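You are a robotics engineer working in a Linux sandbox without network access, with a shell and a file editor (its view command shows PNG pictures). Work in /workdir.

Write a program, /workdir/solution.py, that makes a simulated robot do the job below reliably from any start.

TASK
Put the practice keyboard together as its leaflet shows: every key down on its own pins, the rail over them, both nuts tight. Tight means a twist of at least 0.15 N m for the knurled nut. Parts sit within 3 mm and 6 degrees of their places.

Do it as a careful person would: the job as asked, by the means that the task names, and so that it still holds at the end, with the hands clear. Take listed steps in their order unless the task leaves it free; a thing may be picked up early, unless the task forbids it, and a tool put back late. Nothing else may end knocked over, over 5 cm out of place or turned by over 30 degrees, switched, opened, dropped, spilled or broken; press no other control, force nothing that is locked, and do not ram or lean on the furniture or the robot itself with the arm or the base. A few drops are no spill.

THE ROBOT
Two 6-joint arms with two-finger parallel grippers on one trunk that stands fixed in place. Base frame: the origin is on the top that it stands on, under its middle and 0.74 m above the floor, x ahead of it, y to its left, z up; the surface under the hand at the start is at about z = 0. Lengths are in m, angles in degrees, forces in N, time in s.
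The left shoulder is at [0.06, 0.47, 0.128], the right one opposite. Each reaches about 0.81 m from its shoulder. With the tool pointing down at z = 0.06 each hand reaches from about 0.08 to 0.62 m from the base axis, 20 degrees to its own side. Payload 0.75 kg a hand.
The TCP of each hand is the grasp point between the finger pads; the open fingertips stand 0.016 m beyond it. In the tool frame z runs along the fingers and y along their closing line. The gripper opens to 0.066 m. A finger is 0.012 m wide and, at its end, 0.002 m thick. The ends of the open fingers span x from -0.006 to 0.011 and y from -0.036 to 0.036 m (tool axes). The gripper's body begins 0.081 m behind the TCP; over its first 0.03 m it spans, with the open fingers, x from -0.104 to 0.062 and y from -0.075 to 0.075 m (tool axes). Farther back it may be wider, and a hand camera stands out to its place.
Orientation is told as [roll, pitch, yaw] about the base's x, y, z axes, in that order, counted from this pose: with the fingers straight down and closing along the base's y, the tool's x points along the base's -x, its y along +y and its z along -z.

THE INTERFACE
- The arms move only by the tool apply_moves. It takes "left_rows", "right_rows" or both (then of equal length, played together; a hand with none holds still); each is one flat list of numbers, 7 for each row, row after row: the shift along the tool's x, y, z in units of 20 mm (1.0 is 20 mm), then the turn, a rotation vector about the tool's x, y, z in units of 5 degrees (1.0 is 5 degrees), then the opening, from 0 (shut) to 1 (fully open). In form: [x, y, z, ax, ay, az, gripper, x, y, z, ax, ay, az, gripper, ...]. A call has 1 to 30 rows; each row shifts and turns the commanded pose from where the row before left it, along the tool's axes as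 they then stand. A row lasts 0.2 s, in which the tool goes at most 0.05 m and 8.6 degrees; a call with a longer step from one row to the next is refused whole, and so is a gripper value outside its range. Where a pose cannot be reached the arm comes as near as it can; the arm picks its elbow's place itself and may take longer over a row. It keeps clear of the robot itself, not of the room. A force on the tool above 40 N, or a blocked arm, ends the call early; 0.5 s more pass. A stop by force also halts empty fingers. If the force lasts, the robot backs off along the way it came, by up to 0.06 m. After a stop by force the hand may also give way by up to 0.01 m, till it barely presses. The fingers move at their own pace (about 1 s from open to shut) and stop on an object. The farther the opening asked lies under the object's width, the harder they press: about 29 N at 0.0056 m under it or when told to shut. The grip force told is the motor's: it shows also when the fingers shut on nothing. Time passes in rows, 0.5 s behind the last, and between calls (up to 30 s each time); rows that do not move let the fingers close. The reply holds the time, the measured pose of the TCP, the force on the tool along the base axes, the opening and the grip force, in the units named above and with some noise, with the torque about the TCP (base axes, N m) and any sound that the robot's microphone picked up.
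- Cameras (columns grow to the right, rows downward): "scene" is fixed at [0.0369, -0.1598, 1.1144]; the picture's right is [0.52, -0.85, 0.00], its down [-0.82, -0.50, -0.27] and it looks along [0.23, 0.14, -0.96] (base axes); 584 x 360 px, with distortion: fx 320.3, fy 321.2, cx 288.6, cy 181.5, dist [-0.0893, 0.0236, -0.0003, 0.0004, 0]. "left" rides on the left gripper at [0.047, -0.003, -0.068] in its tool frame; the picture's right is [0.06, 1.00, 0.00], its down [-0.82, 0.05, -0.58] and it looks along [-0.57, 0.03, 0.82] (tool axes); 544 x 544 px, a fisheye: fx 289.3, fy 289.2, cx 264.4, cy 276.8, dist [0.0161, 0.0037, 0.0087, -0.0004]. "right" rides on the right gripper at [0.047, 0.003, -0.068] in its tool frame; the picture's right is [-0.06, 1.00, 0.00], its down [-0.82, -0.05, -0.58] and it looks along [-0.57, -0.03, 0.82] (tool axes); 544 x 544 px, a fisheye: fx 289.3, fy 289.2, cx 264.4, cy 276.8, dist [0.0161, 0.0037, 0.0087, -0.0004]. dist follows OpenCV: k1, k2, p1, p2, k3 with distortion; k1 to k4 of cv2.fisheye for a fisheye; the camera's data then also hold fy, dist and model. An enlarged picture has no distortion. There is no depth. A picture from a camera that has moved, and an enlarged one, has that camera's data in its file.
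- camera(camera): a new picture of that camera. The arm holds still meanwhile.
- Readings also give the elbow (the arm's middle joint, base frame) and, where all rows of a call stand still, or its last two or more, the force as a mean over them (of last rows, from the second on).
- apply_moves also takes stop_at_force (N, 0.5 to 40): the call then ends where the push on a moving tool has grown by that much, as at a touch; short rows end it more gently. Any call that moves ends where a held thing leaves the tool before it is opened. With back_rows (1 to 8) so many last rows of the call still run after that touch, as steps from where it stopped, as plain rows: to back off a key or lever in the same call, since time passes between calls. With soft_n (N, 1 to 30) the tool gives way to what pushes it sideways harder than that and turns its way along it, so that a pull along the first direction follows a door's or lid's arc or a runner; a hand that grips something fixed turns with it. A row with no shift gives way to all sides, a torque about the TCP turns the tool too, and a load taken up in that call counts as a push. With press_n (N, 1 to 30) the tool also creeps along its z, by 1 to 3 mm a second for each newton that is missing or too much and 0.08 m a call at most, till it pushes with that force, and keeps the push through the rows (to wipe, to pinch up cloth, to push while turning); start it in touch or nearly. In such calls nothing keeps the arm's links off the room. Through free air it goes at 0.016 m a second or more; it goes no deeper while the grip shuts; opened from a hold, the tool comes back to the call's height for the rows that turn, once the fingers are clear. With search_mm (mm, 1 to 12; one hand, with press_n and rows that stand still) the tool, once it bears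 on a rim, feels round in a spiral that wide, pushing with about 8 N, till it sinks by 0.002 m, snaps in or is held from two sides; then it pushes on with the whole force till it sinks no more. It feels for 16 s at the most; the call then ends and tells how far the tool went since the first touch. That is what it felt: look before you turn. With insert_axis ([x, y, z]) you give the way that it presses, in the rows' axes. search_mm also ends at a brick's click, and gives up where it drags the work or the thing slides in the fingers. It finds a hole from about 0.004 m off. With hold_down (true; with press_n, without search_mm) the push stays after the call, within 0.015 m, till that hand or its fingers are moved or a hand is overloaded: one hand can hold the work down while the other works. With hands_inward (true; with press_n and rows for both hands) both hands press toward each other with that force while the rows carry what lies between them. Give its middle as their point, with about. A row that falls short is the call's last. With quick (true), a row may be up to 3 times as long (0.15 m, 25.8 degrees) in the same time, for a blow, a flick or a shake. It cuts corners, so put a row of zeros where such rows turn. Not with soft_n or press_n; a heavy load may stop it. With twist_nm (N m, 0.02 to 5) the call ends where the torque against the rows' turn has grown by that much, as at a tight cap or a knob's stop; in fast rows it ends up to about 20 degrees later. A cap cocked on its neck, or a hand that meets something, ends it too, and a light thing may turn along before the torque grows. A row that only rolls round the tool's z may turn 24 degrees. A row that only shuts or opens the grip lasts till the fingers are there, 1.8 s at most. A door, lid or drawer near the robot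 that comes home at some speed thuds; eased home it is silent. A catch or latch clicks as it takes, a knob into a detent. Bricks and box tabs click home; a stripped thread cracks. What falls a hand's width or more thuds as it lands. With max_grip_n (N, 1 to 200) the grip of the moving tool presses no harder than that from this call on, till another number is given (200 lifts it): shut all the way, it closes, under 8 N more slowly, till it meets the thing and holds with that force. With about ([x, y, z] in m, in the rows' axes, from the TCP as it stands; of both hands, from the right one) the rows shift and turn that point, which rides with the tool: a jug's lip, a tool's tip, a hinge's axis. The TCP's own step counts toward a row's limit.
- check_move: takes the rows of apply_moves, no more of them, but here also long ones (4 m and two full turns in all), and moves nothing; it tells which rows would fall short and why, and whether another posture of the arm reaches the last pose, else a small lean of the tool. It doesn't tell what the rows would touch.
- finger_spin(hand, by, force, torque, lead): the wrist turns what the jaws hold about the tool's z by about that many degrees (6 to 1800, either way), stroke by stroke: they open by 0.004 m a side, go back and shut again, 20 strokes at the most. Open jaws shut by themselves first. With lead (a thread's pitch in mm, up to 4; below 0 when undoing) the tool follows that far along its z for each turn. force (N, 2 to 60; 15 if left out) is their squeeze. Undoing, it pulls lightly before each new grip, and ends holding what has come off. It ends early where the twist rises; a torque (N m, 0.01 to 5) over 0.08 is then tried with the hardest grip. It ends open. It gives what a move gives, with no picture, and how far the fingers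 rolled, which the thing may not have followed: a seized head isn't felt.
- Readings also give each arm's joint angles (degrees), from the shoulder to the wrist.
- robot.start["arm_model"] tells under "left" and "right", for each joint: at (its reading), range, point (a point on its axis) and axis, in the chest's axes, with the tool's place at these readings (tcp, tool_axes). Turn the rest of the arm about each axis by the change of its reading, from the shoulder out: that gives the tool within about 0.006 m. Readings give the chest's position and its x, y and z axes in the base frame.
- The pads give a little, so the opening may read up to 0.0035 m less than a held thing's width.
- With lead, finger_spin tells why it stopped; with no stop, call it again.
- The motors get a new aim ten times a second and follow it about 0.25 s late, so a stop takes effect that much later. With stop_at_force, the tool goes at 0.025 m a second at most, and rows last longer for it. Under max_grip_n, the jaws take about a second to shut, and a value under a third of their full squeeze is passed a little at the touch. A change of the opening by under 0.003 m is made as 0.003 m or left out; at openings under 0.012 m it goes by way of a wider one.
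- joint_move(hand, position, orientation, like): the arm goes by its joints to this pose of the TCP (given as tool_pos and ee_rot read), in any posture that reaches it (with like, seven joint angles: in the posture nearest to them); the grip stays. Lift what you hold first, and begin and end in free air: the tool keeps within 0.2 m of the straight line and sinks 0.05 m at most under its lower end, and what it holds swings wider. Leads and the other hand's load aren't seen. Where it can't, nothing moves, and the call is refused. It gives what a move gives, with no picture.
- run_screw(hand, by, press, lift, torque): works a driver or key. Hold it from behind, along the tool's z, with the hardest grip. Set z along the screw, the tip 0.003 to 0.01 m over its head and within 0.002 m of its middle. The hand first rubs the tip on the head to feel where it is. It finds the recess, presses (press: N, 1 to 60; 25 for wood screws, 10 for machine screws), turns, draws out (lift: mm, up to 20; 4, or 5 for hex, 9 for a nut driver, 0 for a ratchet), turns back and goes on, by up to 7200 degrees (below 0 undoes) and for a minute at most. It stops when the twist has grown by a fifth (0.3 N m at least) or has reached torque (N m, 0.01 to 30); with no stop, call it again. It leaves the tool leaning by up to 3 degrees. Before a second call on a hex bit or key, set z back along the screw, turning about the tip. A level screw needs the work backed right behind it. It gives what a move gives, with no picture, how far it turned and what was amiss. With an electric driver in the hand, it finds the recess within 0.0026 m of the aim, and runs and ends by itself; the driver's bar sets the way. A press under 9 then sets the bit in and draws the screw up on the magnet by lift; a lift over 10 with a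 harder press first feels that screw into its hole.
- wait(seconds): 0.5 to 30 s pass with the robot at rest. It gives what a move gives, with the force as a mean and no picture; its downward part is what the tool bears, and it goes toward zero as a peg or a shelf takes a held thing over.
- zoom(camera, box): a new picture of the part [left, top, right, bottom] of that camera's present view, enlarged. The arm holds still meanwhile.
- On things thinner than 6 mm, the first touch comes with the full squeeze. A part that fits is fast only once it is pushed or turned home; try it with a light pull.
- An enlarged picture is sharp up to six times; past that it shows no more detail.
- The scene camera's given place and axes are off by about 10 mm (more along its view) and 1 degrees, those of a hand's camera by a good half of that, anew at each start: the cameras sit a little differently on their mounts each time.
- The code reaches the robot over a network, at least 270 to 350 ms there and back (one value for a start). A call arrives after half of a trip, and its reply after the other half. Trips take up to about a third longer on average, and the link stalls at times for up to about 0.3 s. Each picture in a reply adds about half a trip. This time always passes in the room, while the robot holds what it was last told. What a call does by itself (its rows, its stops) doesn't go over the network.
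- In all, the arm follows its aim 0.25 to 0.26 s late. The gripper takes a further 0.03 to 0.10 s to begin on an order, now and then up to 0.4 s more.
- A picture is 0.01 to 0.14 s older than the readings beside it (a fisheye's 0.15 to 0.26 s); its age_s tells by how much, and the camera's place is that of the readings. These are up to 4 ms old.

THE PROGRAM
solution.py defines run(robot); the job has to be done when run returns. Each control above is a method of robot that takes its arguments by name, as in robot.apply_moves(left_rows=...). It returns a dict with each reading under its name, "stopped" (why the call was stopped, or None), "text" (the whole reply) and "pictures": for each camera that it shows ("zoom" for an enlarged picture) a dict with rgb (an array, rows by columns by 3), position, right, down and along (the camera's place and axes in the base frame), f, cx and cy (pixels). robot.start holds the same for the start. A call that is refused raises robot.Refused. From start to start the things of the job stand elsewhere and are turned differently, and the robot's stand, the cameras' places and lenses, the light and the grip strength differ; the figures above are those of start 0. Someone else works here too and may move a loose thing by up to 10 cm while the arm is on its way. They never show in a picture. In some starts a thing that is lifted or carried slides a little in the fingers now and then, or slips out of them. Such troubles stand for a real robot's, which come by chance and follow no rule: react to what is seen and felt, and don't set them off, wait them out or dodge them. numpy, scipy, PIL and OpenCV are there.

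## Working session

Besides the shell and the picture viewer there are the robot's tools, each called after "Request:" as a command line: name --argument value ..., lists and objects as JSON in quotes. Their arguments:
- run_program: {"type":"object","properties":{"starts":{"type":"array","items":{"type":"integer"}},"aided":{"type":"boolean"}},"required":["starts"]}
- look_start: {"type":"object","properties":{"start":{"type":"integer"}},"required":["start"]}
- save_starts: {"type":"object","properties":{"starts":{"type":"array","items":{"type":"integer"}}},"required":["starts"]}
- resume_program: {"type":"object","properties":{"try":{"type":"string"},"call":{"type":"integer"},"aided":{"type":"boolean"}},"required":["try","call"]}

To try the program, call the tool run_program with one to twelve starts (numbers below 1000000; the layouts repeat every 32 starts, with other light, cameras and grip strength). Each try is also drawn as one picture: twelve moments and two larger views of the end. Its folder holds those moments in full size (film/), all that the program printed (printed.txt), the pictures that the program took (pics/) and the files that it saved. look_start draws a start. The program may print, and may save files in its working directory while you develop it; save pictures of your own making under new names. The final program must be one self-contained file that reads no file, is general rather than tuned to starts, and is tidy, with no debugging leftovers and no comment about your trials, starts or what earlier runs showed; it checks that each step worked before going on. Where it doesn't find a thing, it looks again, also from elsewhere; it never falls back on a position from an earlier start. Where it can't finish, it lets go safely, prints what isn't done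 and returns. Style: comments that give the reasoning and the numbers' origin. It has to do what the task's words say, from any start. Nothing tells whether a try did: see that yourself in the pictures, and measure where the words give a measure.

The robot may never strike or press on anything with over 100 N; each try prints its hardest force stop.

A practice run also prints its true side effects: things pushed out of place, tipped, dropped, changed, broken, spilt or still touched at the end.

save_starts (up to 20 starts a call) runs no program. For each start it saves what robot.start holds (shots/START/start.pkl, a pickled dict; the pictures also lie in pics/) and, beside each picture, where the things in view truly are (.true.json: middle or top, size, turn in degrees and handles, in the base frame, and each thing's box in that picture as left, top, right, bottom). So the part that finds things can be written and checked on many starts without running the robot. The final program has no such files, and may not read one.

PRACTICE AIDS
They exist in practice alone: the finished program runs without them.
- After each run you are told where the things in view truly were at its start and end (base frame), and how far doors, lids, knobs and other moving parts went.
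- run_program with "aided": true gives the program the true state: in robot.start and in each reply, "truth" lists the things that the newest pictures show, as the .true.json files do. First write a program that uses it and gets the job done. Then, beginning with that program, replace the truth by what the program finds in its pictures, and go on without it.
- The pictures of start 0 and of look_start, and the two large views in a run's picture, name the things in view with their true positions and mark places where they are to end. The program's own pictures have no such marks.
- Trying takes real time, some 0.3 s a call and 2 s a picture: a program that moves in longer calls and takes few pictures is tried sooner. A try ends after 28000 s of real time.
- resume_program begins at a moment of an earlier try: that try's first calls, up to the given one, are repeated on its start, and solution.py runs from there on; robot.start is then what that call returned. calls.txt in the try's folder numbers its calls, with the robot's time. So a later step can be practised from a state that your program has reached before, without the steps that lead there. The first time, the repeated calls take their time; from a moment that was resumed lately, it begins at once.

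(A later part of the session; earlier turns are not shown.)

```bash
cd /workdir; sed -n 1,370p src/8_job.py
```

```text
# ---------------------------------------------------------------- looking

# The survey's lanes, as distances from the middle. The second set lies between the first.
LANES = (560, 330, 100), (660, 445, 215, 40)
SEATED = 1.5, 1, 1.8, 1.5, 0.7, 1       # for fit: how far a part that was put on the bed may be from its seat


class Lookout(Table):
    """Moves the hands about and keeps what is known of the table up to date."""

    def travel(self, arm, T, load=np.zeros((0, 3))):
        """Up, across and down to T. Where the straight way passes a leaflet or the mast, it bends round them."""
        def inward(U):
            return shift(np.clip(U[0, 3], 240, 300) - U[0, 3]) @ U

        def room(path):
            return min(clearance(moved(arm.true_tool(q, arm.errors), outline), self.feet) for q in path)

        if arm.adrift:
            arm.lift(max(10, CARRY - arm.tool[2, 3]))
        arm.anchor()
        outline = np.r_[hand_points(arm.opening), load]
        start, end = raised(arm.tool), raised(T)
        ways = []
        for stops in ([], [inward(end)], [inward(start)], [inward(start), inward(end)]):
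            path = [arm.q]
            for U in [start, *stops, end]:
                if reachable(arm, U):
                    path += arm.line(path[-1], U)
            ways.append((min(room(path), 30) - 2 * len(stops), path[1:]))
        arm.go(T, 20, max(ways, key=lambda way: way[0])[1])

    def park(self, arm):
        """Ahead of its own shoulder a hand is out of the other's way."""
        T = tool_pose((280, 470 * SIGN[arm.side], 200))
        if np.linalg.norm(T[:3, 3] - arm.tool[:3, 3]) > 30:
            self.travel(arm, T)

    def survey(self, lanes):
        """Pictures of the whole table. The scene camera is too coarse for the parts, and the arms are in its way."""
        views = []
        for arm in self.arms:
            self.park(self.other(arm))
            arm.opening = WIDE
            for i, y in enumerate(lanes):
                for x, pitch in ((200, 30), (290, 10), (390, -15))[::(-1)**i]:
                    T = tool_pose((x, SIGN[arm.side] * y, 230), 0, pitch)
                    if reachable(arm, T) and clearance(moved(T, hand_points(WIDE)), self.feet) > 20:
                        self.travel(arm, T)
                        views.append(arm.look())
        return views

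    def prepare(self):
        """Finds the bed, calibrates both arms on it, and finds the parts."""
        for lanes in LANES:
            views = self.survey(lanes)
            self.feet = card_feet(mosaic(views, 0))
            found = matches(mosaic(views, 15), BED)
            if found and found[0][0] > 0.5:
                break
        else:
            raise Trouble('the key bed is not to be seen')
        self.bed, close_ups, sightings = found[0][1], [], []
        for arm in self.arms[::-1]:
            self.park(self.other(arm))
            for T in bed_viewpoints(arm, self.bed, self.feet, 9):
                self.travel(arm, T)
                close_ups.append(view := arm.look())
                # Until a few sightings have told an arm's errors, the bed may show centimetres from where it should.
                rough = sum(seen[0].arm is arm for seen in sightings) < 3 and matches(mosaic([view], 15), BED)
                guess = rough[0][1] if rough and rough[0][0] > 0.6 else self.bed
                T, quality, information, _ = fit([view], BED, guess, (20, 20, 20, 5, 5, 5), (), (20, 10, 5, 2.5, 1.2))
                if quality > 0.35:
                    sightings.append((view, inv(view.pose) @ T, information))
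                    self.bed = calibrate(sightings, self.bed)
        # With the errors known, each picture is fitted again from a close guess.
        for _ in range(2):
            fits = [(view, *fit([view.renewed()], BED, self.bed, (4, 4, 4, 1, 1, 1), (), (4, 2, 1.2))) for view in close_ups]
            sightings = [(view, inv(view.pose) @ T, H) for view, T, quality, H, _ in fits if quality > 0.35]
            if any(sum(seen[0].arm is arm for seen in sightings) < 4 for arm in self.arms):
                raise Trouble('too few good pictures of the bed to calibrate the arms')
            self.bed = calibrate(sightings, self.bed)
        print('cal', len(sightings), np.std([gap(self.bed, v.renewed().pose @ seen) for v, seen, H in sightings], 0), self.bed[:2, 3], yaw_of(self.bed))  # DBG
        views = [view.renewed() for view in views]
        self.search(views)
        image = mosaic(views, 0)
        erase(image, self.scene())      # a key before a pale background would pass for a leaflet's foot
        self.feet = card_feet(image)

    def missing(self, kinds=SHAPES):
        return [part for part in self.parts if part.kind in kinds and part.pose is None]

    def claim(self, kind, T, fresh=False):
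        """Gives a missing part of this kind that pose, unless something known is there. True if it did."""
        for part in self.missing([kind]):
            if min(shape.distance(moved(inv(U) @ T, part.shape.middle)) for shape, U in self.scene()) > 3:
                part.pose, part.fresh = T, fresh
                part.pose = part.at_rest()
                print('  found', kind, T[:3, 3], round(yaw_of(T)), roll_of(T), 'tilt %.0f' % np.degrees(np.arccos(T[2, 2].clip(-1, 1))), err(part))  # DBG
                return True
        return False

    def search(self, views):
        """Looks for the missing parts among what stands upright on the table."""
        image = mosaic(views, 14)
        # White keys with a doubtful dot wait till all else is painted out, or a look-alike might be taken for them.
        for family, clear in ((NOTES, 0.8), (['sharp'], 0), (['rail'], 0), (['nut'], 0), (NOTES, 0.3)):
            kinds = [part.kind for part in self.missing(family)]
            if not kinds:
                continue
            scene, found = self.scene(), []
            erase(image, scene)
            shape = SHAPES[kinds[0]] if len(set(kinds)) == 1 else ANY_WHITE
            guesses = matches(image, shape, len(kinds) + 4, 360 if family == ['nut'] else 4)
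            if family[0] in KEYS:   # a key's two ends look much alike in a mosaic
                guesses += [(match, end_for_end(shape, T)) for match, T in guesses]
            for match, T in guesses:
                near = best_views(views, shape, T, 2)
                T, quality, *_ = fit(near, shape, T, (6, 8, 1.5, 0.5, 0.5, 3), scene, (10, 5, 2.5, 1.2))
                for kind in set(kinds) if quality > 0.2 else ():
                    U, quality, *_ = fit(near[:1], SHAPES[kind], T, (3, 3, 1.5, 0.5, 0.5, 1.5), scene, (6, 2.5, 1.2))
                    dot = dot_likeness(near, kind, U) if kind in NOTES else 1
                    # Any small round thing has much of a nut's outline, so more is asked of that.
                    if quality > 0.4 and dot > clear and (kind != 'nut' or quality > 0.8 and match > 0.7):
                        # Another kit with look-alikes lies at the table's end, so what is nearer the bed is likelier.
                        found.append((np.linalg.norm((U - self.bed)[:2, 3]) / 1000 - quality - match - dot, kind, U))
            for _, kind, T in ranked(found):
                self.claim(kind, levelled(T))

    def candidates(self, views, kind, place, reach):
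        """(cost, kind, pose) for the ways in which a part that has fallen or been moved may lie near a place."""
        def allowed(points):
            return (np.linalg.norm((points - place)[:, :2], axis=1) < reach) & (clearances(points, self.feet) > 5)

        shape, scene, guesses = SHAPES[kind], self.scene(), []
        for axis in axes(views, scene, shape, allowed, 3 + reach // 100 * (kind == 'nut')):
            turns = product((0, 180), range(0, 360, 30))
            if kind == 'nut':
                axis, turns = shift(*axis[:3, 3]), [(0, 0), (0, 180), *product(range(0, 360, 30), [90])]
            for yaw, roll in turns:
                # The axis runs through the stick, or through the bright top of a nut.
                T = axis @ turn('z', yaw) @ shift(z=-6 * (kind == 'nut')) @ turn('y', roll) @ shift(0, -shape.middle[1], -8)
                guesses.append((T, False))
                if roll % 90 == 0 and axis[2, 3] < 24:
                    guesses.append((levelled(T @ turn('y', -roll)) @ shape.lie(roll), True))
        for T, lying in guesses:
            near = best_views(views, shape, T, 3)
            spread = (6, 8, 2, 0.5, 0.5, 3) if lying else (6, 8, 6, 3, 10, 3)
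            T, quality, _, count = fit(near, shape, T, spread, scene, (10, 5, 2.5, 1.2))
            dot = dot_likeness(near, kind, T) if kind in NOTES else 0.7
            # The more edge points a pose accounts for the better; a quarter of them are found by chance.
            worth = (quality - 0.25) * count
            if quality > 0.45 and worth > 100 and clearance(moved(T, [shape.middle]), self.feet) > 5:
                yield -worth * (1 + 0.15 * lying) * (0.5 + dot), kind, T

    def hunt(self, views, place, reach):
        """Looks for the missing parts however they lie. The surest is taken first, as it may hide the others."""
        while any(self.claim(kind, T, True) for _, kind, T in ranked(
                found for kind in {part.kind for part in self.missing()} for found in self.candidates(views, kind, place, reach))):
            pass

    def review(self, place, attempt, earlier=()):
        """Looks at a place from three sides. Parts that aren't where they were are hunted for. Returns the views."""
        arm = min(self.arms, key=lambda arm: np.linalg.norm(place - SHOULDER[arm.side]))
        self.park(self.other(arm))
        arm.opening = WIDE
        poses = viewpoints(arm, place * [1, 1, 0], self.feet, (-220, -180, 200), (120, 180, 300), attempt)
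        views, doubtful = [], []
        for _ in range(3 if poses else 0):
            self.travel(arm, max(poses, key=lambda T: min((np.linalg.norm((T - view.tool)[:3, 3]) for view in views),
                                                          default=-np.linalg.norm(T[:2, 3] - place[:2]))))
            views.append(arm.look())
        if views and np.linalg.norm((self.bed[:3, 3] - place)[:2]) < 200:
            self.sight_bed(best_views(views, BED, self.bed, 1)[0])
        for part in self.loose() if views else ():
            if np.linalg.norm((part.spine() - place)[:, :2], axis=1).min() < 150:
                T, quality, *_ = fit(best_views(views, part.shape, part.pose, 2), part.shape, part.pose,
                                     (3, 3, 2, 1, 1, 1.5), self.scene(part), (6, 2.5, 1.2))
                print('  review', part.kind, '%.2f' % quality, gap(part.pose, T))  # DBG
                part.pose = T if quality > 0.55 else None
                if 0.35 < quality <= 0.55:
                    doubtful.append((part.kind, T))
        for seat in (self.bed @ shift(x, PIN_Y, KEY_SEAT) for x in SHARP_X):
            if self.missing(['sharp']) and all(part.seat is not None for part in self.parts[:8]) and slot_filled(views, seat):
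                T, quality, *_ = fit(views, SHAPES['sharp'], seat, SEATED, self.scene(), (4, 2, 1.2))
                print('  in slot', '%.2f' % quality, gap(seat, T))  # DBG
                if quality > 0.25:
                    self.claim('sharp', T)
        self.hunt([*earlier, *views], place, 250)
        for kind, T in doubtful:
            self.claim(kind, T)
        return views

    def sight(self, view, part, across, along, least):
        """Corrects a part's pose, given how far it may be off. Returns the share of its edges that show."""
        guess = part.at_rest()
        tilt = (3, 1.5, 4) if guess is part.pose else (1, 0.4, 0.4)
        T, quality, *_ = fit([view], part.shape, guess, (across, along, *tilt, across / 2),
                             self.scene(part), np.geomspace(1.5 * across, 1.2, 4))
        print('  sight', view.n, '%.2f' % quality, gap(part.pose, T), '%.2f' % dot_likeness([view], part.kind, T) if part.kind in NOTES else '')  # DBG
        view.log['fits'].append((part.kind, T))  # DBG
        if quality < least or part.kind in NOTES and dot_likeness([view], part.kind, T) < 0.1:
            part.pose = None
            raise Trouble('it is not where it was')
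        part.pose = T
        return quality

    def sight_bed(self, view, guess=None):
        """The pose of the bed, with all that is in place on it, as this picture shows it.

        Close to the hand that is truer than any pose kept from elsewhere, as the arm's errors are in both alike.
        """
        shape = Group([(BED, np.eye(4))] + [(part.shape, part.seat) for part in self.parts if part.seat is not None])
        others = [(part.shape, part.pose) for part in self.loose()]

        def attempt(guess, spread, reaches=(4, 2, 1.2)):
            return fit([view], shape, guess, [spread, spread, *min(spread, 2.5) * np.array([0.6, 0.12, 0.12]), spread / 4],
                       others, reaches)[:2]

        fits = [attempt(self.bed, 2.5) if guess is None else attempt(guess, 0.8)]
        # The bed is loose. Where it fits poorly, it may have slid, or have been moved.
        if fits[0][1] < 0.45:
            fits.append(attempt(self.bed, 12, (16, 8, 4, 2, 1.2)))
        if max(quality for _, quality in fits) < 0.3:
            fits += [attempt(T, 12, (16, 8, 4, 2, 1.2)) for _, T in matches(mosaic([view], 25), shape)]
        T, quality = max(fits, key=lambda found: found[1] + 0.05 * (found is fits[0]))
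        print('  bed', view.n, ['%.2f' % q for _, q in fits], gap(self.bed, T))  # DBG
        view.log['fits'].append(('bed', T))  # DBG
        if quality < 0.22:
            raise Trouble('the bed is not to be made out')
        self.bed = levelled(T)
        for part in self.parts:
            if part.seat is not None:
                part.pose = self.bed @ part.seat
        return T


# ---------------------------------------------------------------- handling

class Hold:
    """A hand and the part that it deals with. pose is the part's in the tool's frame, while the fingers have it."""

    def __init__(self, table, arm, part, grasp):
        self.table, self.arm, self.part, self.grasp = table, arm, part, grasp
        self.pose = self.bed = self.aim = None
        self.view = None        # the last picture of a key in the fingers

    def close(self):
        """Grips the part where the hand stands, and checks the width between the pads."""
        arm, part, grasp = self.arm, self.part, self.grasp
        x, y, z = (inv(arm.tool) @ part.pose @ grasp.pose)[:3, 3]
        print('  down %.1f %.1f %.1f' % (x, y, z))  # DBG
        if max(abs(x), abs(z)) > 4.5 or abs(y) > 6:
            raise Trouble('the hand did not get to it')
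        arm.grip(0)
        print('  width %.1f' % arm.width, grasp.width)  # DBG
        # The pads give, so the opening reads up to 3.5 mm less than the width.
        if not -3.6 < arm.width - grasp.width < 1.8:
            part.pose = None
            raise Trouble(f'the fingers closed to {arm.width:.0f} mm')
        self.pose = shift(x, 0, z) @ inv(grasp.lifted.pose)

    def pick(self):
        table, arm, part, grasp = self.table, self.arm, self.part, self.grasp
        table.park(table.other(arm))
        arm.opening = WIDE

        def approach(height):
            """The hand comes down within the slit between its fingers."""
            T = part.pose @ grasp.pose
            return shift(*height * ([0, 0, 1] - T[2, 1] * T[:3, 1])) @ T

        # Only its ends tell where the rail is along its length, and only from here do both of them show.
        both_ends = part.kind == 'rail' and reachable(arm, raised(approach(75) @ shift(40)))
        table.travel(arm, raised(approach(75) @ shift(40)) if both_ends else approach(75))
        # Two parallel edges give any key about 0.45 where another one lies, and a round knob passes for 0.8 of a nut.
        least = 0.3 if part.fresh else {'nut': 0.8, 'rail': 0.35}.get(part.kind, 0.52)
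        quality = table.sight(arm.look(), part, *(4, 4) if part.fresh else (8, 8), least)
        arm.opening, part.fresh = grasp.opening, False
        arm.go(approach(24), 20)
        table.sight(arm.look(), part, 3, 0.5 if both_ends else 3, quality * (0.4 if part.kind == 'rail' else 0.65))
        arm.settle(approach(20), 1.5 if part.kind == 'nut' or grasp.opening < grasp.width + 2 * GAP else 3)
        arm.go(approach(0), 7)
        self.close()
        arm.lift(45)
        self.look()

    def look(self):
        """Finds the part's pose in the hand, where it may have slid along the pads or pivoted between them."""
        part, view = self.part, self.arm.look()
        if self.arm.width < 5:
            raise Trouble('it slipped out')
        spread = {'nut': [1.5, 1.5, 1.5, 0.2, 0.2, 0.1],
                  'rail': [1, 0.3, 0.7, 3, 0.5, 0.5]}.get(part.kind, [1, 1, 0.8, 3, 0.5, 0.5])
        rounds, fits = [(0,), (-10, 10), (-20, 20, -32, 32)], []
        if self.view:
            pose = tracked(self.view, view, self.pose)
            rounds, self.pose = ([], self.pose) if pose is None else ([(0,)], pose)
            # Over the other keys a sharp's tail has no outline to tell its tilt by.
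            spread[3] = 0.7 if part.kind == 'sharp' else 3
        part.pose = view.tool @ self.pose
        for pivots in rounds:
            fits += [fit([view], part.shape, view.tool @ pivoted(pivot) @ self.pose, spread, self.table.scene(part),
                         (6, 2.5, 1.2), moved(inv(self.pose), [0, 0, TIP / 2])) for pivot in pivots]
            T, quality, *_ = max(fits, key=lambda found: found[1] + 0.04 if found is fits[0] else found[1] * (found[1] > 0.5))
            if quality > 0.25:
                part.pose = T
            if quality > (0.85 if len(fits) == 1 else 0.5):
                break
        print('  held', view.n, *('%.2f' % quality, len(fits), gap(view.tool @ self.pose, T)) if fits else ['unmoved'])  # DBG
        view.log['fits'].append((part.kind, part.pose))  # DBG
        self.pose = inv(view.tool) @ part.pose
        self.view = view if part.kind in KEYS and self.grasp.fine else None
        return view

    def carry(self, pose):
        self.table.travel(self.arm, pose @ inv(self.pose), moved(self.pose, self.part.shape.points[::10]))

    def release(self, room):
        self.part.pose, self.pose = self.arm.tool @ self.pose, None
        self.arm.grip(self.grasp.width + 2 * room)
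        self.arm.lift(50)

    def lay_down(self, pose=None):
        """Lays the part down, at the best free place unless one is given."""
        table, arm, part, grasp = self.table, self.arm, self.part, self.grasp.lifted
        if pose is None:
            lie = part.shape.lie(grasp.lie)
            places = ranked((cost + np.linalg.norm((T - table.bed)[:2, 3]) / 100 + table.effort(arm, part, T @ lie, grasp), T @ lie)
                            for cost, T in table.free_places(part))
            if not places:
                raise Trouble('there is no room to lay it down')
            # It has to be easy to take up again, too.
            pose = min(places[:150], key=lambda place: place[0] + min(
                table.effort(hand, part, place[1], again) for hand in table.arms for again in grasps(part.kind, grasp.lie)[:2]))[1]
        self.carry(shift(z=25) @ pose)
        self.look()
        arm.go(pose @ inv(self.pose), 7)
        self.release(5)
        part.pose = part.at_rest()

    def hand_over(self, pose, second):
        """Has the other hand take the part in the air with a second grasp, and go on with it."""
        table, part, giver, taker = self.table, self.part, self.arm, self.table.other(self.arm)
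        self.carry(pose)
        self.look()
        taker.opening = second.width + 4 * GAP
        table.travel(taker, part.pose @ second.pose @ shift(z=-70))
        for back, spread in ((30, 6), (0, 2)):
            view = taker.look()
            T, quality, *_ = fit([view], part.shape, part.pose, (spread, spread, 2, 1, 1, 1),
                                table.scene(part) + [(fingers(giver.width), giver.tool)], (8, 3, 1.2))
            print('  taker', view.n, '%.2f' % quality, gap(part.pose, T))  # DBG
            view.log['fits'].append((part.kind, T))  # DBG
            # Against the light it may hardly show. The giver's reckoning is then good to 5 mm, which will do.
            if quality > 0.4:
                part.pose = T
            taker.go(part.pose @ second.pose @ shift(z=-back), 10)
        taken = Hold(table, taker, part, second)
        try:
            taken.close()
        except Trouble:
            taker.grip(second.width + 4 * GAP)
            taker.go(taker.tool @ shift(z=-70))
            raise
        self.arm, self.grasp, self.pose, self.view = taker, second, taken.pose, None
        giver.grip(giver.width + 4 * GAP)
        giver.go(giver.tool @ shift(z=-70), 15)
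```

```bash
cd /workdir; sed -n 371,730p src/8_job.py
```

```text
        table.park(giver)
        self.look()

    def above(self, height, x=0., y=0.):
        """The tool's pose that has the part so high over its aim on the bed."""
        return self.bed @ shift(x, y, height) @ self.aim @ inv(self.pose)

    def place(self):
        return (inv(self.bed) @ self.arm.tool @ self.pose)[:3, 3] - self.aim[:3, 3]

    def fit_on(self, seat):
        """Lowers the part over its pins or studs, steering by pictures that show both it and the bed."""
        table, arm, part, above = self.table, self.arm, self.part, self.above
        key, nut = part.kind in KEYS, part.kind == 'nut'
        entry = (PIN_TOP if key else STUD_TOP) - seat[2, 3]
        # Below the first height, and within that tilt, the part is surely on. It is let go at the second height.
        # The F and the high C slide down the last stretch by themselves, as the fingers don't fit beside them.
        deep, tilt, lowest = {'rail': (11, 6, 0), 'nut': (10.5, 15, 5), 'green': (15, 7, 9),
                              'pink': (15, 7, 9)}.get(part.kind, (15, 7, 1))
        # A sharp goes in nose first, so the gap between its neighbours lines it up before its tail gets there.
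        self.bed, self.aim = table.bed, seat @ turn('x', 2 * (part.kind == 'sharp'))
        # From a little in front, the part hides less of the bed.
        overview = shift(*-25 * self.bed[:3, 1]) @ raised(above(0))
        self.carry((overview if reachable(arm, overview) else raised(above(0))) @ self.pose)
        self.bed, binds = table.sight_bed(self.look()), False
        for attempt in range(6):
            if not reachable(arm, above(0)) or abs(gap(self.grasp.pose, inv(self.pose))[4]) > (5 if nut else 15):
                raise Trouble('it has turned too far in the fingers')
            if not binds:
                arm.go(above(entry + 7), 15, arm.line(arm.q, raised(above(0))) * (attempt == 0))
                self.bed = table.sight_bed(self.look(), self.bed)
                arm.settle(above(entry + 6))
                print('  settled', self.place(), tr(arm, part))  # DBG
                if not nut:
                    arm.go(above(max(lowest, entry - (12 if key else 6))), 4, free=False)
            if binds or part.kind == 'rail':
                self.rub(entry, deep - 2, 2 if key else 7)
            if nut and self.peck(entry, 0.3 + 0.08 * attempt):
                # A first turn makes the thread take before the fingers let go.
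                stud = moved(self.bed, seat[:3, 3])
                with suppress(Trouble):
                    arm.trace([shift(*stud) @ T for T in table.stroke(arm, stud, self.grasp.pose)] or [arm.tool])
            self.bed = table.sight_bed(self.look(), self.bed)
            off = gap(self.bed @ self.aim, part.pose)
            print('  off', off, arm.reply[arm.side + '_force'], tr(arm, part))  # DBG
            level = (self.bed @ self.aim)[:3, 2] @ part.pose[:3, 2] > np.cos(tilt * RAD)
            if level and off[2] < deep and np.hypot(*off[:2]) < 6:
                break
            binds = key and level and off[2] < entry - 2 and not binds
            print('  RETRY', binds)  # DBG
            if not binds:
                arm.lift(entry + 10 - self.place()[2], 5)
        else:
            raise Trouble('it does not go on')
        if not nut:
            arm.go(above(lowest, *(0, 0) if key else self.place()[:2]), 4, free=False)
        self.release(3 if key else 6)

    def rub(self, entry, deep, most):
        """Presses the part lightly on the pins or studs and moves it in widening circles until it is so deep."""
        arm, centre, level, circles = self.arm, np.zeros(2), entry, 0
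        while circles < most and (place := self.place())[2] > deep:
            if place[2] < level - 2.5:
                centre, level, circles = place[:2], place[2], 0
                arm.go(self.above(max(level - 7, 0), *centre), 3, free=False)
            else:
                # Holes are 0.8 mm wider than the studs all round, so that much between circles can't miss them.
                angles = 2 * np.pi * (circles + np.arange(1, 13) / 12)
                points = centre + (1.2 + 0.8 * angles / (2 * np.pi))[:, None] * np.c_[np.cos(angles), np.sin(angles)]
                height = max(min(place[2], entry) - 5, 0)
                arm.follow([arm.joints_for(self.above(height, *point)) for point in points], free=False)
                circles += 1
            print('   rub', circles, self.place(), self.arm.reply[self.arm.side + '_force'])  # DBG

    def peck(self, entry, spacing):
        """Dabs a nut on the stud at points along a spiral. True once it has sunk in.

        Its hole takes the stud only within 0.5 mm, which is finer than the arm can aim, and rubbing would drag the bed.
        The shoulder, being about level with the stud, does the up and down alone, so the other joints don't slip.
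        """
        arm, shoulder = self.arm, np.eye(6)[1]
        rise = shoulder / (arm.true_tool(arm.q + shoulder, arm.errors) - arm.tool)[2, 3]
        for n in range(16):
            # Steps of the golden angle spread the points evenly.
            aim, (*place, height) = spacing * np.sqrt(n) * np.array([np.cos(2.4 * n), np.sin(2.4 * n)]), self.place()
            touch = arm.q + arm.joints_for(self.above(entry, *aim)) - arm.joints_for(self.above(entry, *place))
            # Asked to go 6 mm deeper than it can, the arm presses with some 12 N.
            arm.follow([touch + (entry - height + h) * rise for h in (4, 4, 1, -2, -4, -6)], free=False)
            print('   peck', n, aim, self.place(), arm.reply[arm.side + '_force'][2])  # DBG
            if self.place()[2] < entry - 2.5:
                arm.follow([arm.q + (entry - self.place()[2] + h) * rise for h in (-7, -9, -11)], free=False)
                print('  pushed', n, self.place(), round(yaw_of(inv(self.bed) @ arm.tool)), arm.side)  # DBG
                if self.place()[2] < entry - 4.5:
                    return True
        return False

    def prod(self, seat, beyond):
        """A key on its balance pin may ride on its front pin. Shut fingertips push its front a little beyond its place."""
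        arm, kind, seat = self.arm, self.part.kind, self.table.bed @ seat
        x, y, top, half = (0, -48, EBONY, 5) if kind == 'sharp' else (HEAD_X[kind] - PIN_X[kind], -90, IVORY, 11.2)
        side = np.sign(moved(inv(seat) @ self.part.pose, [0, y, 0])[0])

        def beside(room, height=0):
            # Where they meet the key's edge, the shut fingers are 9 mm thick.
            tips = np.array([x + side * (half + 4.5 + room), y, top - 1 + height])
            return seat @ shift(*tips - moved(self.grasp.pose, [0, 0, TIP])) @ self.grasp.pose

        arm.opening = 0
        arm.go(beside(7, 25))
        arm.settle(beside(7, 20), 2)
        arm.go(beside(7), 7)
        arm.go(beside(-beyond), 1.5, free=False)
        print('  PROD', side, (inv(seat) @ arm.tool - inv(seat) @ beside(0))[:3, 3], arm.reply[arm.side + '_force'])  # DBG
        arm.go(beside(5, 25), 7)
        arm.opening = self.grasp.opening
        arm.go(seat @ shift(z=50) @ self.grasp.pose)


# ---------------------------------------------------------------- the job

# The leaflet's order, each step with the poses in the bed's frame that will do.
STEPS = ([(note, [shift(PIN_X[note], PIN_Y, KEY_SEAT)]) for note in NOTES]
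         + [('sharp', [shift(x, PIN_Y, KEY_SEAT)]) for x in SHARP_X]
         + [('rail', [flat(0, STUD_Y, yaw, POST_TOP) for yaw in (90, -90)])]
         + [('nut', [flat(x, STUD_Y, yaw, POST_TOP + 12) for yaw in range(0, 360, 30)]) for x in (-STUD_X, STUD_X)])
TIGHT = 0.21        # N m as read: the 0.15 asked for, 0.03 for the wrist's friction and 0.03 for noise


class Job(Lookout):

    def __init__(self, robot):
        super().__init__([Arm(robot, side) for side in SIGN], [kind for kind, _ in STEPS])
        self.hold = None        # the move under way
        self.troubles = 0

    def install(self, kind, seats):
        """Gets a part of this kind to one of the seats, and a nut tight."""
        limit = self.troubles + 7
        for _ in range(16):
            try:
                if self.hold:
                    self.recover()
                if self.advance(kind, seats):
                    return
            except (Trouble, self.arms[0].robot.Refused) as trouble:
                print(f'{kind}: {trouble}')
                self.troubles += 1
                if self.troubles == limit:
                    break
        raise Trouble('too many tries')

    def advance(self, kind, seats):
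        """Makes the next move toward a step. True if the step is done."""
        def candidates():
            return [part for part in self.loose() if part.kind == kind]

        if not candidates():
            self.search(views := self.survey(LANES[(self.troubles + 1) % 2]))
            self.hunt(views, np.array([200, 0, 0]), 750)
        if not candidates():
            raise Trouble('it is not to be found')
        for part in candidates():
            seat = min(seats, key=lambda seat: abs(gap(self.bed @ seat, part.pose)[5]))
            if self.sits(part, self.bed @ seat):
                if kind == 'nut':
                    self.tighten(part, seat)
                part.seat, part.pose = seat, self.bed @ seat
                return True
        # What has fallen on the bed is in the way, so it comes first.
        parts = [part for part in self.loose() if self.on_bed(part)] or candidates()
        routes = ranked((*self.route(part, seats), part) for part in parts if part.kind == kind and roll_of(part.pose) == 0)
        if not routes:
            self.set_free(parts[0])
            return False
        _, arm, grasp, seat, lay_by, part = routes[0]
        print(part.kind, arm.side, gs(grasp), 'goal' if lay_by is None else (lay_by[:2, 3], round(yaw_of(lay_by))), 't', arm.reply['t'])  # DBG
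        self.hold = Hold(self, arm, part, grasp)
        self.hold.pick()
        if seat is None:
            self.hold.lay_down(lay_by)
        else:
            if kind == 'nut':
                # A nut fits any way round, so the hand comes as it should stand for its first turn.
                stud = moved(self.bed, seat[:3, 3])
                for T in self.stroke(arm, stud, grasp.pose)[:1]:
                    seat = inv(self.bed) @ shift(*stud) @ T @ inv(grasp.pose)
            self.hold.fit_on(seat)
            pushes = [0.5, 2, 3.5]
            while not self.check(arm, part, seat):
                if not (pushes and self.on_pin(part)):
                    raise Trouble('it does not sit right')
                self.hold.prod(seat, pushes.pop(0))
        self.hold = None
        return False

    def sits(self, part, pose):
        """Height tells best: what is off its pins or studs lies higher. A nut that is only started stands 8 higher."""
        off = gap(pose, part.pose)
        if part.kind == 'nut':
            return np.hypot(*off[:2]) < 4.5 and abs(off[2] - 3) < 8
        front = moved(inv(pose) @ part.pose, [0, -80, 0])[2] if part.kind in NOTES else 0
        return abs(off[:3]).max() < 4.5 and max(off[2], front) < 3 and abs(off[3:]).max() < 2.5

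    def check(self, arm, part, seat):
        """Sees where a part that was let go has come to rest on the bed. True if it sits."""
        view = arm.look()
        part.pose = self.bed @ seat @ shift(z=5 * (part.kind == 'nut'))
        bed = self.sight_bed(view)
        guess = bed @ inv(self.bed) @ part.pose
        T, quality, *_ = fit([view], part.shape, guess, SEATED, self.scene(part), (4, 2, 1.2))
        view.log['fits'].append((part.kind, T))  # DBG
        print('  SEATED', view.n, '%.2f' % quality, gap(bed @ seat, T), tr(arm, part))  # DBG
        part.pose = self.bed @ inv(bed) @ T
        if not (slot_filled([view], T) if part.kind == 'sharp' else quality > 0.35):
            raise Trouble('it does not show in its place')
        return self.sits(part, self.bed @ seat)

    def set_free(self, part):
        """Lays a part at a free place, a quarter turn nearer to upright. If it can't be taken, a neighbour goes first."""
        apart = ranked((other.shape.distance(moved(inv(other.pose), part.spine())).min(), other) for other in self.loose())
        options = ((other, self.takes(other)) for other in [part] + [other for room, other in apart if room < 35 and other is not part])
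        chosen, takes = next((option for option in options if option[1]), (None, None))
        if chosen is None:
            part.pose = None
            raise Trouble('no hand gets to it')
        meetings = ((arm, grasp, self.meeting(arm, chosen, grasp)) for _, arm, grasp in takes if grasp.lie and chosen.kind != 'nut')
        arm, grasp, meeting = next((found for found in meetings if found[2]), (*takes[0][1:], None))
        print('FREE', chosen.kind, arm.side, grasp.lie, gs(grasp), grasp.opening - grasp.width, meeting is not None)  # DBG
        self.hold = Hold(self, arm, chosen, grasp)
        self.hold.pick()
        if meeting:
            self.hold.hand_over(*meeting)
        self.hold.lay_down()
        self.hold = None
        if grasp.lie:
            # Which end and which face is which may have been mistaken while it lay tipped.
            place, chosen.pose = moved(chosen.pose, chosen.shape.middle), None
            self.review(place, self.troubles)

    def let_go(self):
        """Lays down what the hand still has, and takes the hand out of the way."""
        arm, part = self.hold.arm, self.hold.part
        arm.play([arm.command])
        if self.hold.pose is not None and arm.width > 5:
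            self.park(self.other(arm))
            self.hold.lay_down()
        else:
            if self.hold.pose is not None:
                part.pose = self.hold.pose = None
            arm.grip(min(WIDE, max(arm.opening, arm.width + 8)))
            arm.lift(max(10, CARRY - arm.tool[2, 3]))

    def recover(self):
        """Frees the hand, and looks at where the part is or was lost. If it isn't there, it may be on the bed."""
        part = self.hold.part
        self.let_go()
        place = self.hold.arm.tool[:3, 3] if part.pose is None else moved(part.pose, part.shape.middle)
        self.hold = None
        views = self.review(place, self.troubles)
        if part.pose is None:
            self.review(self.bed[:3, 3], self.troubles + 100, views)

    def tighten(self, part, seat):
        """Screws a nut down, stroke by stroke, until it has twice stood a twist of more than is asked for."""
        def over(T, height=0):
            return shift(*moved(self.bed, seat[:3, 3] + (0, 0, height))) @ T

        # The fingertips stay 7 mm above the rail, where they have the nut both at its highest and at its lowest.
        leaning = [(pitch, tool_pose((0, 0, 7), 0, pitch) @ shift(z=-TIP)) for pitch in (0, -10, 10, -20, 20, -30, 30)]
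        _, arm, turns = max(((len(turns) / (10 + abs(pitch)), arm, turns) for arm in self.arms for pitch, pose in leaning
                             if len(turns := self.stroke(arm, over(np.eye(4))[:3, 3], pose)) > 3),
                            key=lambda way: way[0], default=(0, None, None))
        if arm is None:
            raise Trouble('no hand can turn it')
        print('tighten', arm.side, len(turns), turns[0][2, 2], 't', arm.reply['t'])  # DBG
        self.hold = Hold(self, arm, part, None)
        self.park(self.other(arm))
        arm.opening = opening = NUT_WIDTH + 2 * GAP
        self.travel(arm, over(turns[0], 25))
        resists, proofs, misses = False, 0, 0
        # The thread has six turns; twice that, and some more grips for the tightening, must do.
        for _ in range(4400 // (7 * len(turns)) + 10):
            self.sight_bed(arm.look())
            arm.settle(over(turns[0]), 1.5)
            if (high := (arm.tool - over(turns[0]))[2, 3]) > 1.5:
                arm.trace([over(turns[0], height) for height in (high, high / 2, 0)])
            arm.grip(0)
            print('   grip %.1f' % arm.width, gap(over(turns[0]), arm.tool)[:3], tr(arm, part))  # DBG
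            try:
                if arm.width < 20:
                    misses += 1
                elif resists:
                    twist = self.twist(arm)
                    # Fingertips that have sunk onto the rail would resist as well, so then it proves nothing.
                    proofs += twist > TIGHT and (arm.tool - over(turns[0]))[2, 3] > -4
                    resists = twist > 0.12
                else:
                    arm.trace([over(T) for T in turns], twist_nm=0.12)
            except Trouble:
                resists = True
            print('   stroke', arm.reply['t'], 'q6 %.0f' % arm.q[5], arm.reply['stopped'], arm.reply[arm.side + '_ft_torque'], gap(over(np.eye(4)), shift(*moved(arm.tool, [0, 0, TIP])))[:3], tr(arm, part), proofs)  # DBG
            arm.grip(opening)
            if proofs == 2:
                arm.lift(50)
                self.check(arm, part, seat)
                self.hold = None
                return
            if misses == 3:
                break
            if arm.adrift:
                arm.lift(25)
            now = np.argmin([np.linalg.norm(gap(over(T), arm.tool)[3:]) for T in turns])
            arm.trace([over(T) for T in turns[now::-3] + turns[:1]])
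            arm.anchor()
        raise Trouble('it does not come tight')

    def twist(self, arm):
        """Rolls the wrist on in small steps. Returns the most that the nut stood over three of them, in N m.

        Once it is tight the pads roll over its knurls, and the twist swells and fades every 30 degrees.
        """
        readings, best, start = [0., 0.], 0., arm.tool[:3, 3]
        for _ in range(20):
            arm.play([arm.command + [0, 0, 0, 0, 0, 2]])
            readings.append(-np.dot(arm.reply[arm.side + '_ft_torque'], arm.tool[:3, 2]))
            best = max(best, np.mean(readings[-3:]))
            # Twice what is asked for is plenty. A hand that has been pushed aside has lost its hold.
            if best > 0.3 or np.linalg.norm(arm.tool[:3, 3] - start) > 4:
                break
        print('   twist', np.array(readings))  # DBG
        return best


def run(robot):
    job, done = Job(robot), 0
    try:
        job.prepare()
        for kind, seats in STEPS:
            job.install(kind, seats)
            done += 1
        print('The keyboard is together and both nuts are tight.')
    except (Trouble, robot.Refused) as trouble:
        print(f'Stopped: {trouble}. Not done:', ', '.join(kind for kind, _ in STEPS[done:]))
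    for _ in range(3):
        try:
            if job.hold:
                job.let_go()
                job.hold = None
            for arm in job.arms:
                job.park(arm)
            return
        except (Trouble, robot.Refused) as trouble:
            print(f'While taking the hands away: {trouble}')
```

```bash
cd /workdir; cat dev/x2.py dev/mk.sh dev/ed.py; cat dev/resume.py; grep -n "picture_shift\|\.view(" dev/*.py | head -30
```

```text
import pickle,builtins,traceback,time
np.set_printoptions(precision=2,suppress=True,linewidth=200)
LOG=[]; TRUTH=[]; TAG=['']
def _look(self):
    r=self.robot.camera(camera=self.side); p=r['pictures'][self.side]; v=self.view(p)
    LOG.append(dict(tag=TAG[0],side=self.side,q=v.q,pic={k:x for k,x in p.items() if k!='rgb'},width=self.width,errors=self.errors.copy(),fits=[],truth=r.get('truth'),t=self.reply.get('t'),jpg=cv2.imencode('.jpg',np.ascontiguousarray(p['rgb'])[...,::-1],[cv2.IMWRITE_JPEG_QUALITY,95,cv2.IMWRITE_JPEG_SAMPLING_FACTOR,cv2.IMWRITE_JPEG_SAMPLING_FACTOR_444])[1]))
    v.n=len(LOG)-1; v.log=LOG[-1]; TRUTH.append(r.get('truth') or []); return v
Arm.look=_look
def print(*a):
    with open('log.txt','a') as f: builtins.print(*a,file=f)
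    if isinstance(a[0],str) and (': ' in a[0] or a[0].startswith('The key')): builtins.print(a[0][:110],*a[1:],'@',len(LOG))
def gs(g):
    R=Rotation.from_matrix((turn('y',g.lie)@g.pose@turn('y',180))[:3,:3]).as_euler('ZYX',degrees=True); return '%d/%d/%d/%d'%(g.y,*R.round())
def named(truth,part): return [k for k in truth or [] if k['name'].split()[0]==part.kind or part.kind in('rail','nut') and part.kind in k['name']]
def tr(arm,part):
    K=named(arm.reply.get('truth'),part) or named(TRUTH[-1] if TRUTH else [],part)
    if not K: return ''
    k=min(K,key=lambda k:np.linalg.norm(1000*np.array(k['centre'])-arm.tool[:3,3])); return (k['centre'],k['tilt'],k['yaw'])
def err(part):
    c=moved(part.pose,part.shape.bounds.mean(0)); K=[k for t in TRUTH[-20:] for k in named(t,part)] or [k for t in TRUTH for k in named(t,part)]
    return 'err %.0f'%min((np.linalg.norm(1000*np.array(k['centre'])-c) for k in K),default=-1)
_install=Job.install
def install(self,kind,seats):
    TAG[0]=kind; self.save(); return _install(self,kind,seats)
Job.install=install
def save(self):
    STATES.append(dict(n=len(LOG),t=max(a.reply['t'] for a in self.arms),bed=self.bed,feet=self.feet,parts=[(p.kind,p.pose,p.seat) for p in self.parts],arms=[(a.errors,a.lag.copy(),a.picture_shift) for a in self.arms]))
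Job.save=save; STATES=[]
_recover=Job.recover
def recover(self): self.save(); return _recover(self)
Job.recover=recover
CALLS=[]
_play=Arm.play
def play(self,commands,**o):
    c0=self.command.copy(); ok=False
    try: _play(self,commands,**o); ok=True
    finally:
        r=self.reply; CALLS.append((self.side,len(LOG),r['t'],np.array([c0,*commands],np.float32),self.q.copy(),self.lag.copy(),r[self.side+'_force'],r[self.side+'_ft_torque'],self.width,self.opening))
        if not ok and 'torque grew' not in r['text']: print('    TEXT',r['text'][:400].replace('\n',' | '),self.q-commands[-1])
Arm.play=play
_run=run
def run(robot):
    try: _run(robot)
    except SystemError: pass
    except Exception: builtins.print(traceback.format_exc()[-260:])
    finally: pickle.dump(LOG[:150],open('log.pkl','wb')); pickle.dump(LOG[150:],open('log2.pkl','wb')); pickle.dump(CALLS,open('calls.pkl','wb')); pickle.dump(STATES,open('states.pkl','wb')); builtins.print('cpu %.0f'%time.process_time())
#!/bin/bash
# usage: dev/mk.sh part-files... < extra
cd /workdir
( for f in "$@"; do cat src/$f*.py; done; cat ) > solution.py
def sub(f,*pairs):
    import glob
    f=glob.glob(f'/workdir/src/{f}*')[0]; s=open(f).read()
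    for a,b in zip(pairs[::2],pairs[1::2]):
        assert s.count(a)==1,(f,s.count(a),a[:70])
        s=s.replace(a,b)
    open(f,'w').write(s)
def cut(f,a,b,new):
    import glob
    f=glob.glob(f'/workdir/src/{f}*')[0]; s=open(f).read()
    assert s.count(a)==1,(f,s.count(a),a[:70]); i=s.index(a); j=s.index(b,i+1) if b else len(s)
    open(f,'w').write(s[:i]+new+s[j:])
# python3 dev/resume.py RUN STEP  -> dev/xr.py (state at the start of that step), prints the call
import sys,pickle,glob,re,base64,numpy as np
run=glob.glob(f'/workdir/runs/{sys.argv[1]}')[0]; k=int(sys.argv[2])
S=[s for s in pickle.load(open(run+'/states.pkl','rb')) if sum(p[2] is not None for p in s['parts'])==k][0]
calls=[(int(m[1]),float(m[2])) for l in open(run+'/calls.txt') if (m:=re.match(r'\s*(\d+)\D+([\d.]+)',l))]
L=open(run+'/calls.txt').read().split('\n')
n=max(c for c,t in calls if t<=S['t']+0.06); print(run,'step',k,'t',S['t'],'call',n)
L=lambda a: None if a is None else np.round(a,5).tolist()
st=dict(bed=L(S['bed']),feet=np.round(S['feet'],1).tolist(),parts=[(a,L(b),L(c)) for a,b,c in S['parts']],arms=[tuple(map(L,a)) for a in S['arms']])
open('/workdir/dev/xr.py','w').write(f'''
STATE={st!r}; STEPS0=STEPS; STEPS_DONE={k}
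_ainit=Arm.__init__
def ainit(self,robot,side):
    r=robot.wait(seconds=0.5); r['pictures']={{s:dict(position=[0,0,0]) for s in SIGN}}; robot.start.update(r); _ainit(self,robot,side)
Arm.__init__=ainit
def prepare(self):
    A=lambda a: None if a is None else np.array(a)
    self.bed,self.feet=A(STATE['bed']),A(STATE['feet']).reshape(-1,2)
    for p,(_,b,c) in zip(self.parts,STATE['parts']): p.pose,p.seat=A(b),A(c)
    for arm,a in zip(self.arms,STATE['arms']): arm.errors,arm.lag,arm.picture_shift=map(A,a); arm.opening=max(arm.width,20); arm.anchor()
Job.prepare=prepare
_inst=Job.install; COUNT=[0]
def install2(self,kind,seats):
    COUNT[0]+=1
    if COUNT[0]>STEPS_DONE: _inst(self,kind,seats)
Job.install=install2
''')
dev/mock.py:13:            a=Arm(s,side); s.T[side]=forward(side,a.q); s.w[side]=66; s.cache[side]=a.picture_shift
dev/mock.py:66:        a=Arm(s,camera); a.width=s.w[camera]; v=a.view(p); px=np.stack(np.meshgrid(np.arange(544.),np.arange(544.)),-1).reshape(-1,2)
dev/r99.py:11:    V.append(A[side].view(p))
dev/resume.py:20:    for arm,a in zip(self.arms,STATE['arms']): arm.errors,arm.lag,arm.picture_shift=map(A,a); arm.opening=max(arm.width,20); arm.anchor()
dev/s1.py:7:    v=A[l['side']].view(l['pic']); im=v.rgb.copy()
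dev/s2.py:9:        v=A[l['side']].view(l['pic'])
dev/s2.py:16:    V=[A[l['side']].view(l['pic']) for l in log]
dev/x1.py:72:    r=self.robot.camera(camera=self.side); v=self.view(r['pictures'][self.side]); v.log['truth']=r.get('truth'); return v
dev/x2.py:7:    r=self.robot.camera(camera=self.side); p=r['pictures'][self.side]; v=self.view(p)
dev/x2.py:29:    STATES.append(dict(n=len(LOG),t=max(a.reply['t'] for a in self.arms),bed=self.bed,feet=self.feet,parts=[(p.kind,p.pose,p.seat) for p in self.parts],arms=[(a.errors,a.lag.copy(),a.picture_shift) for a in self.arms]))
dev/xr.py:11:    for arm,a in zip(self.arms,STATE['arms']): arm.errors,arm.lag,arm.picture_shift=map(A,a); arm.opening=max(arm.width,20); arm.anchor()
```

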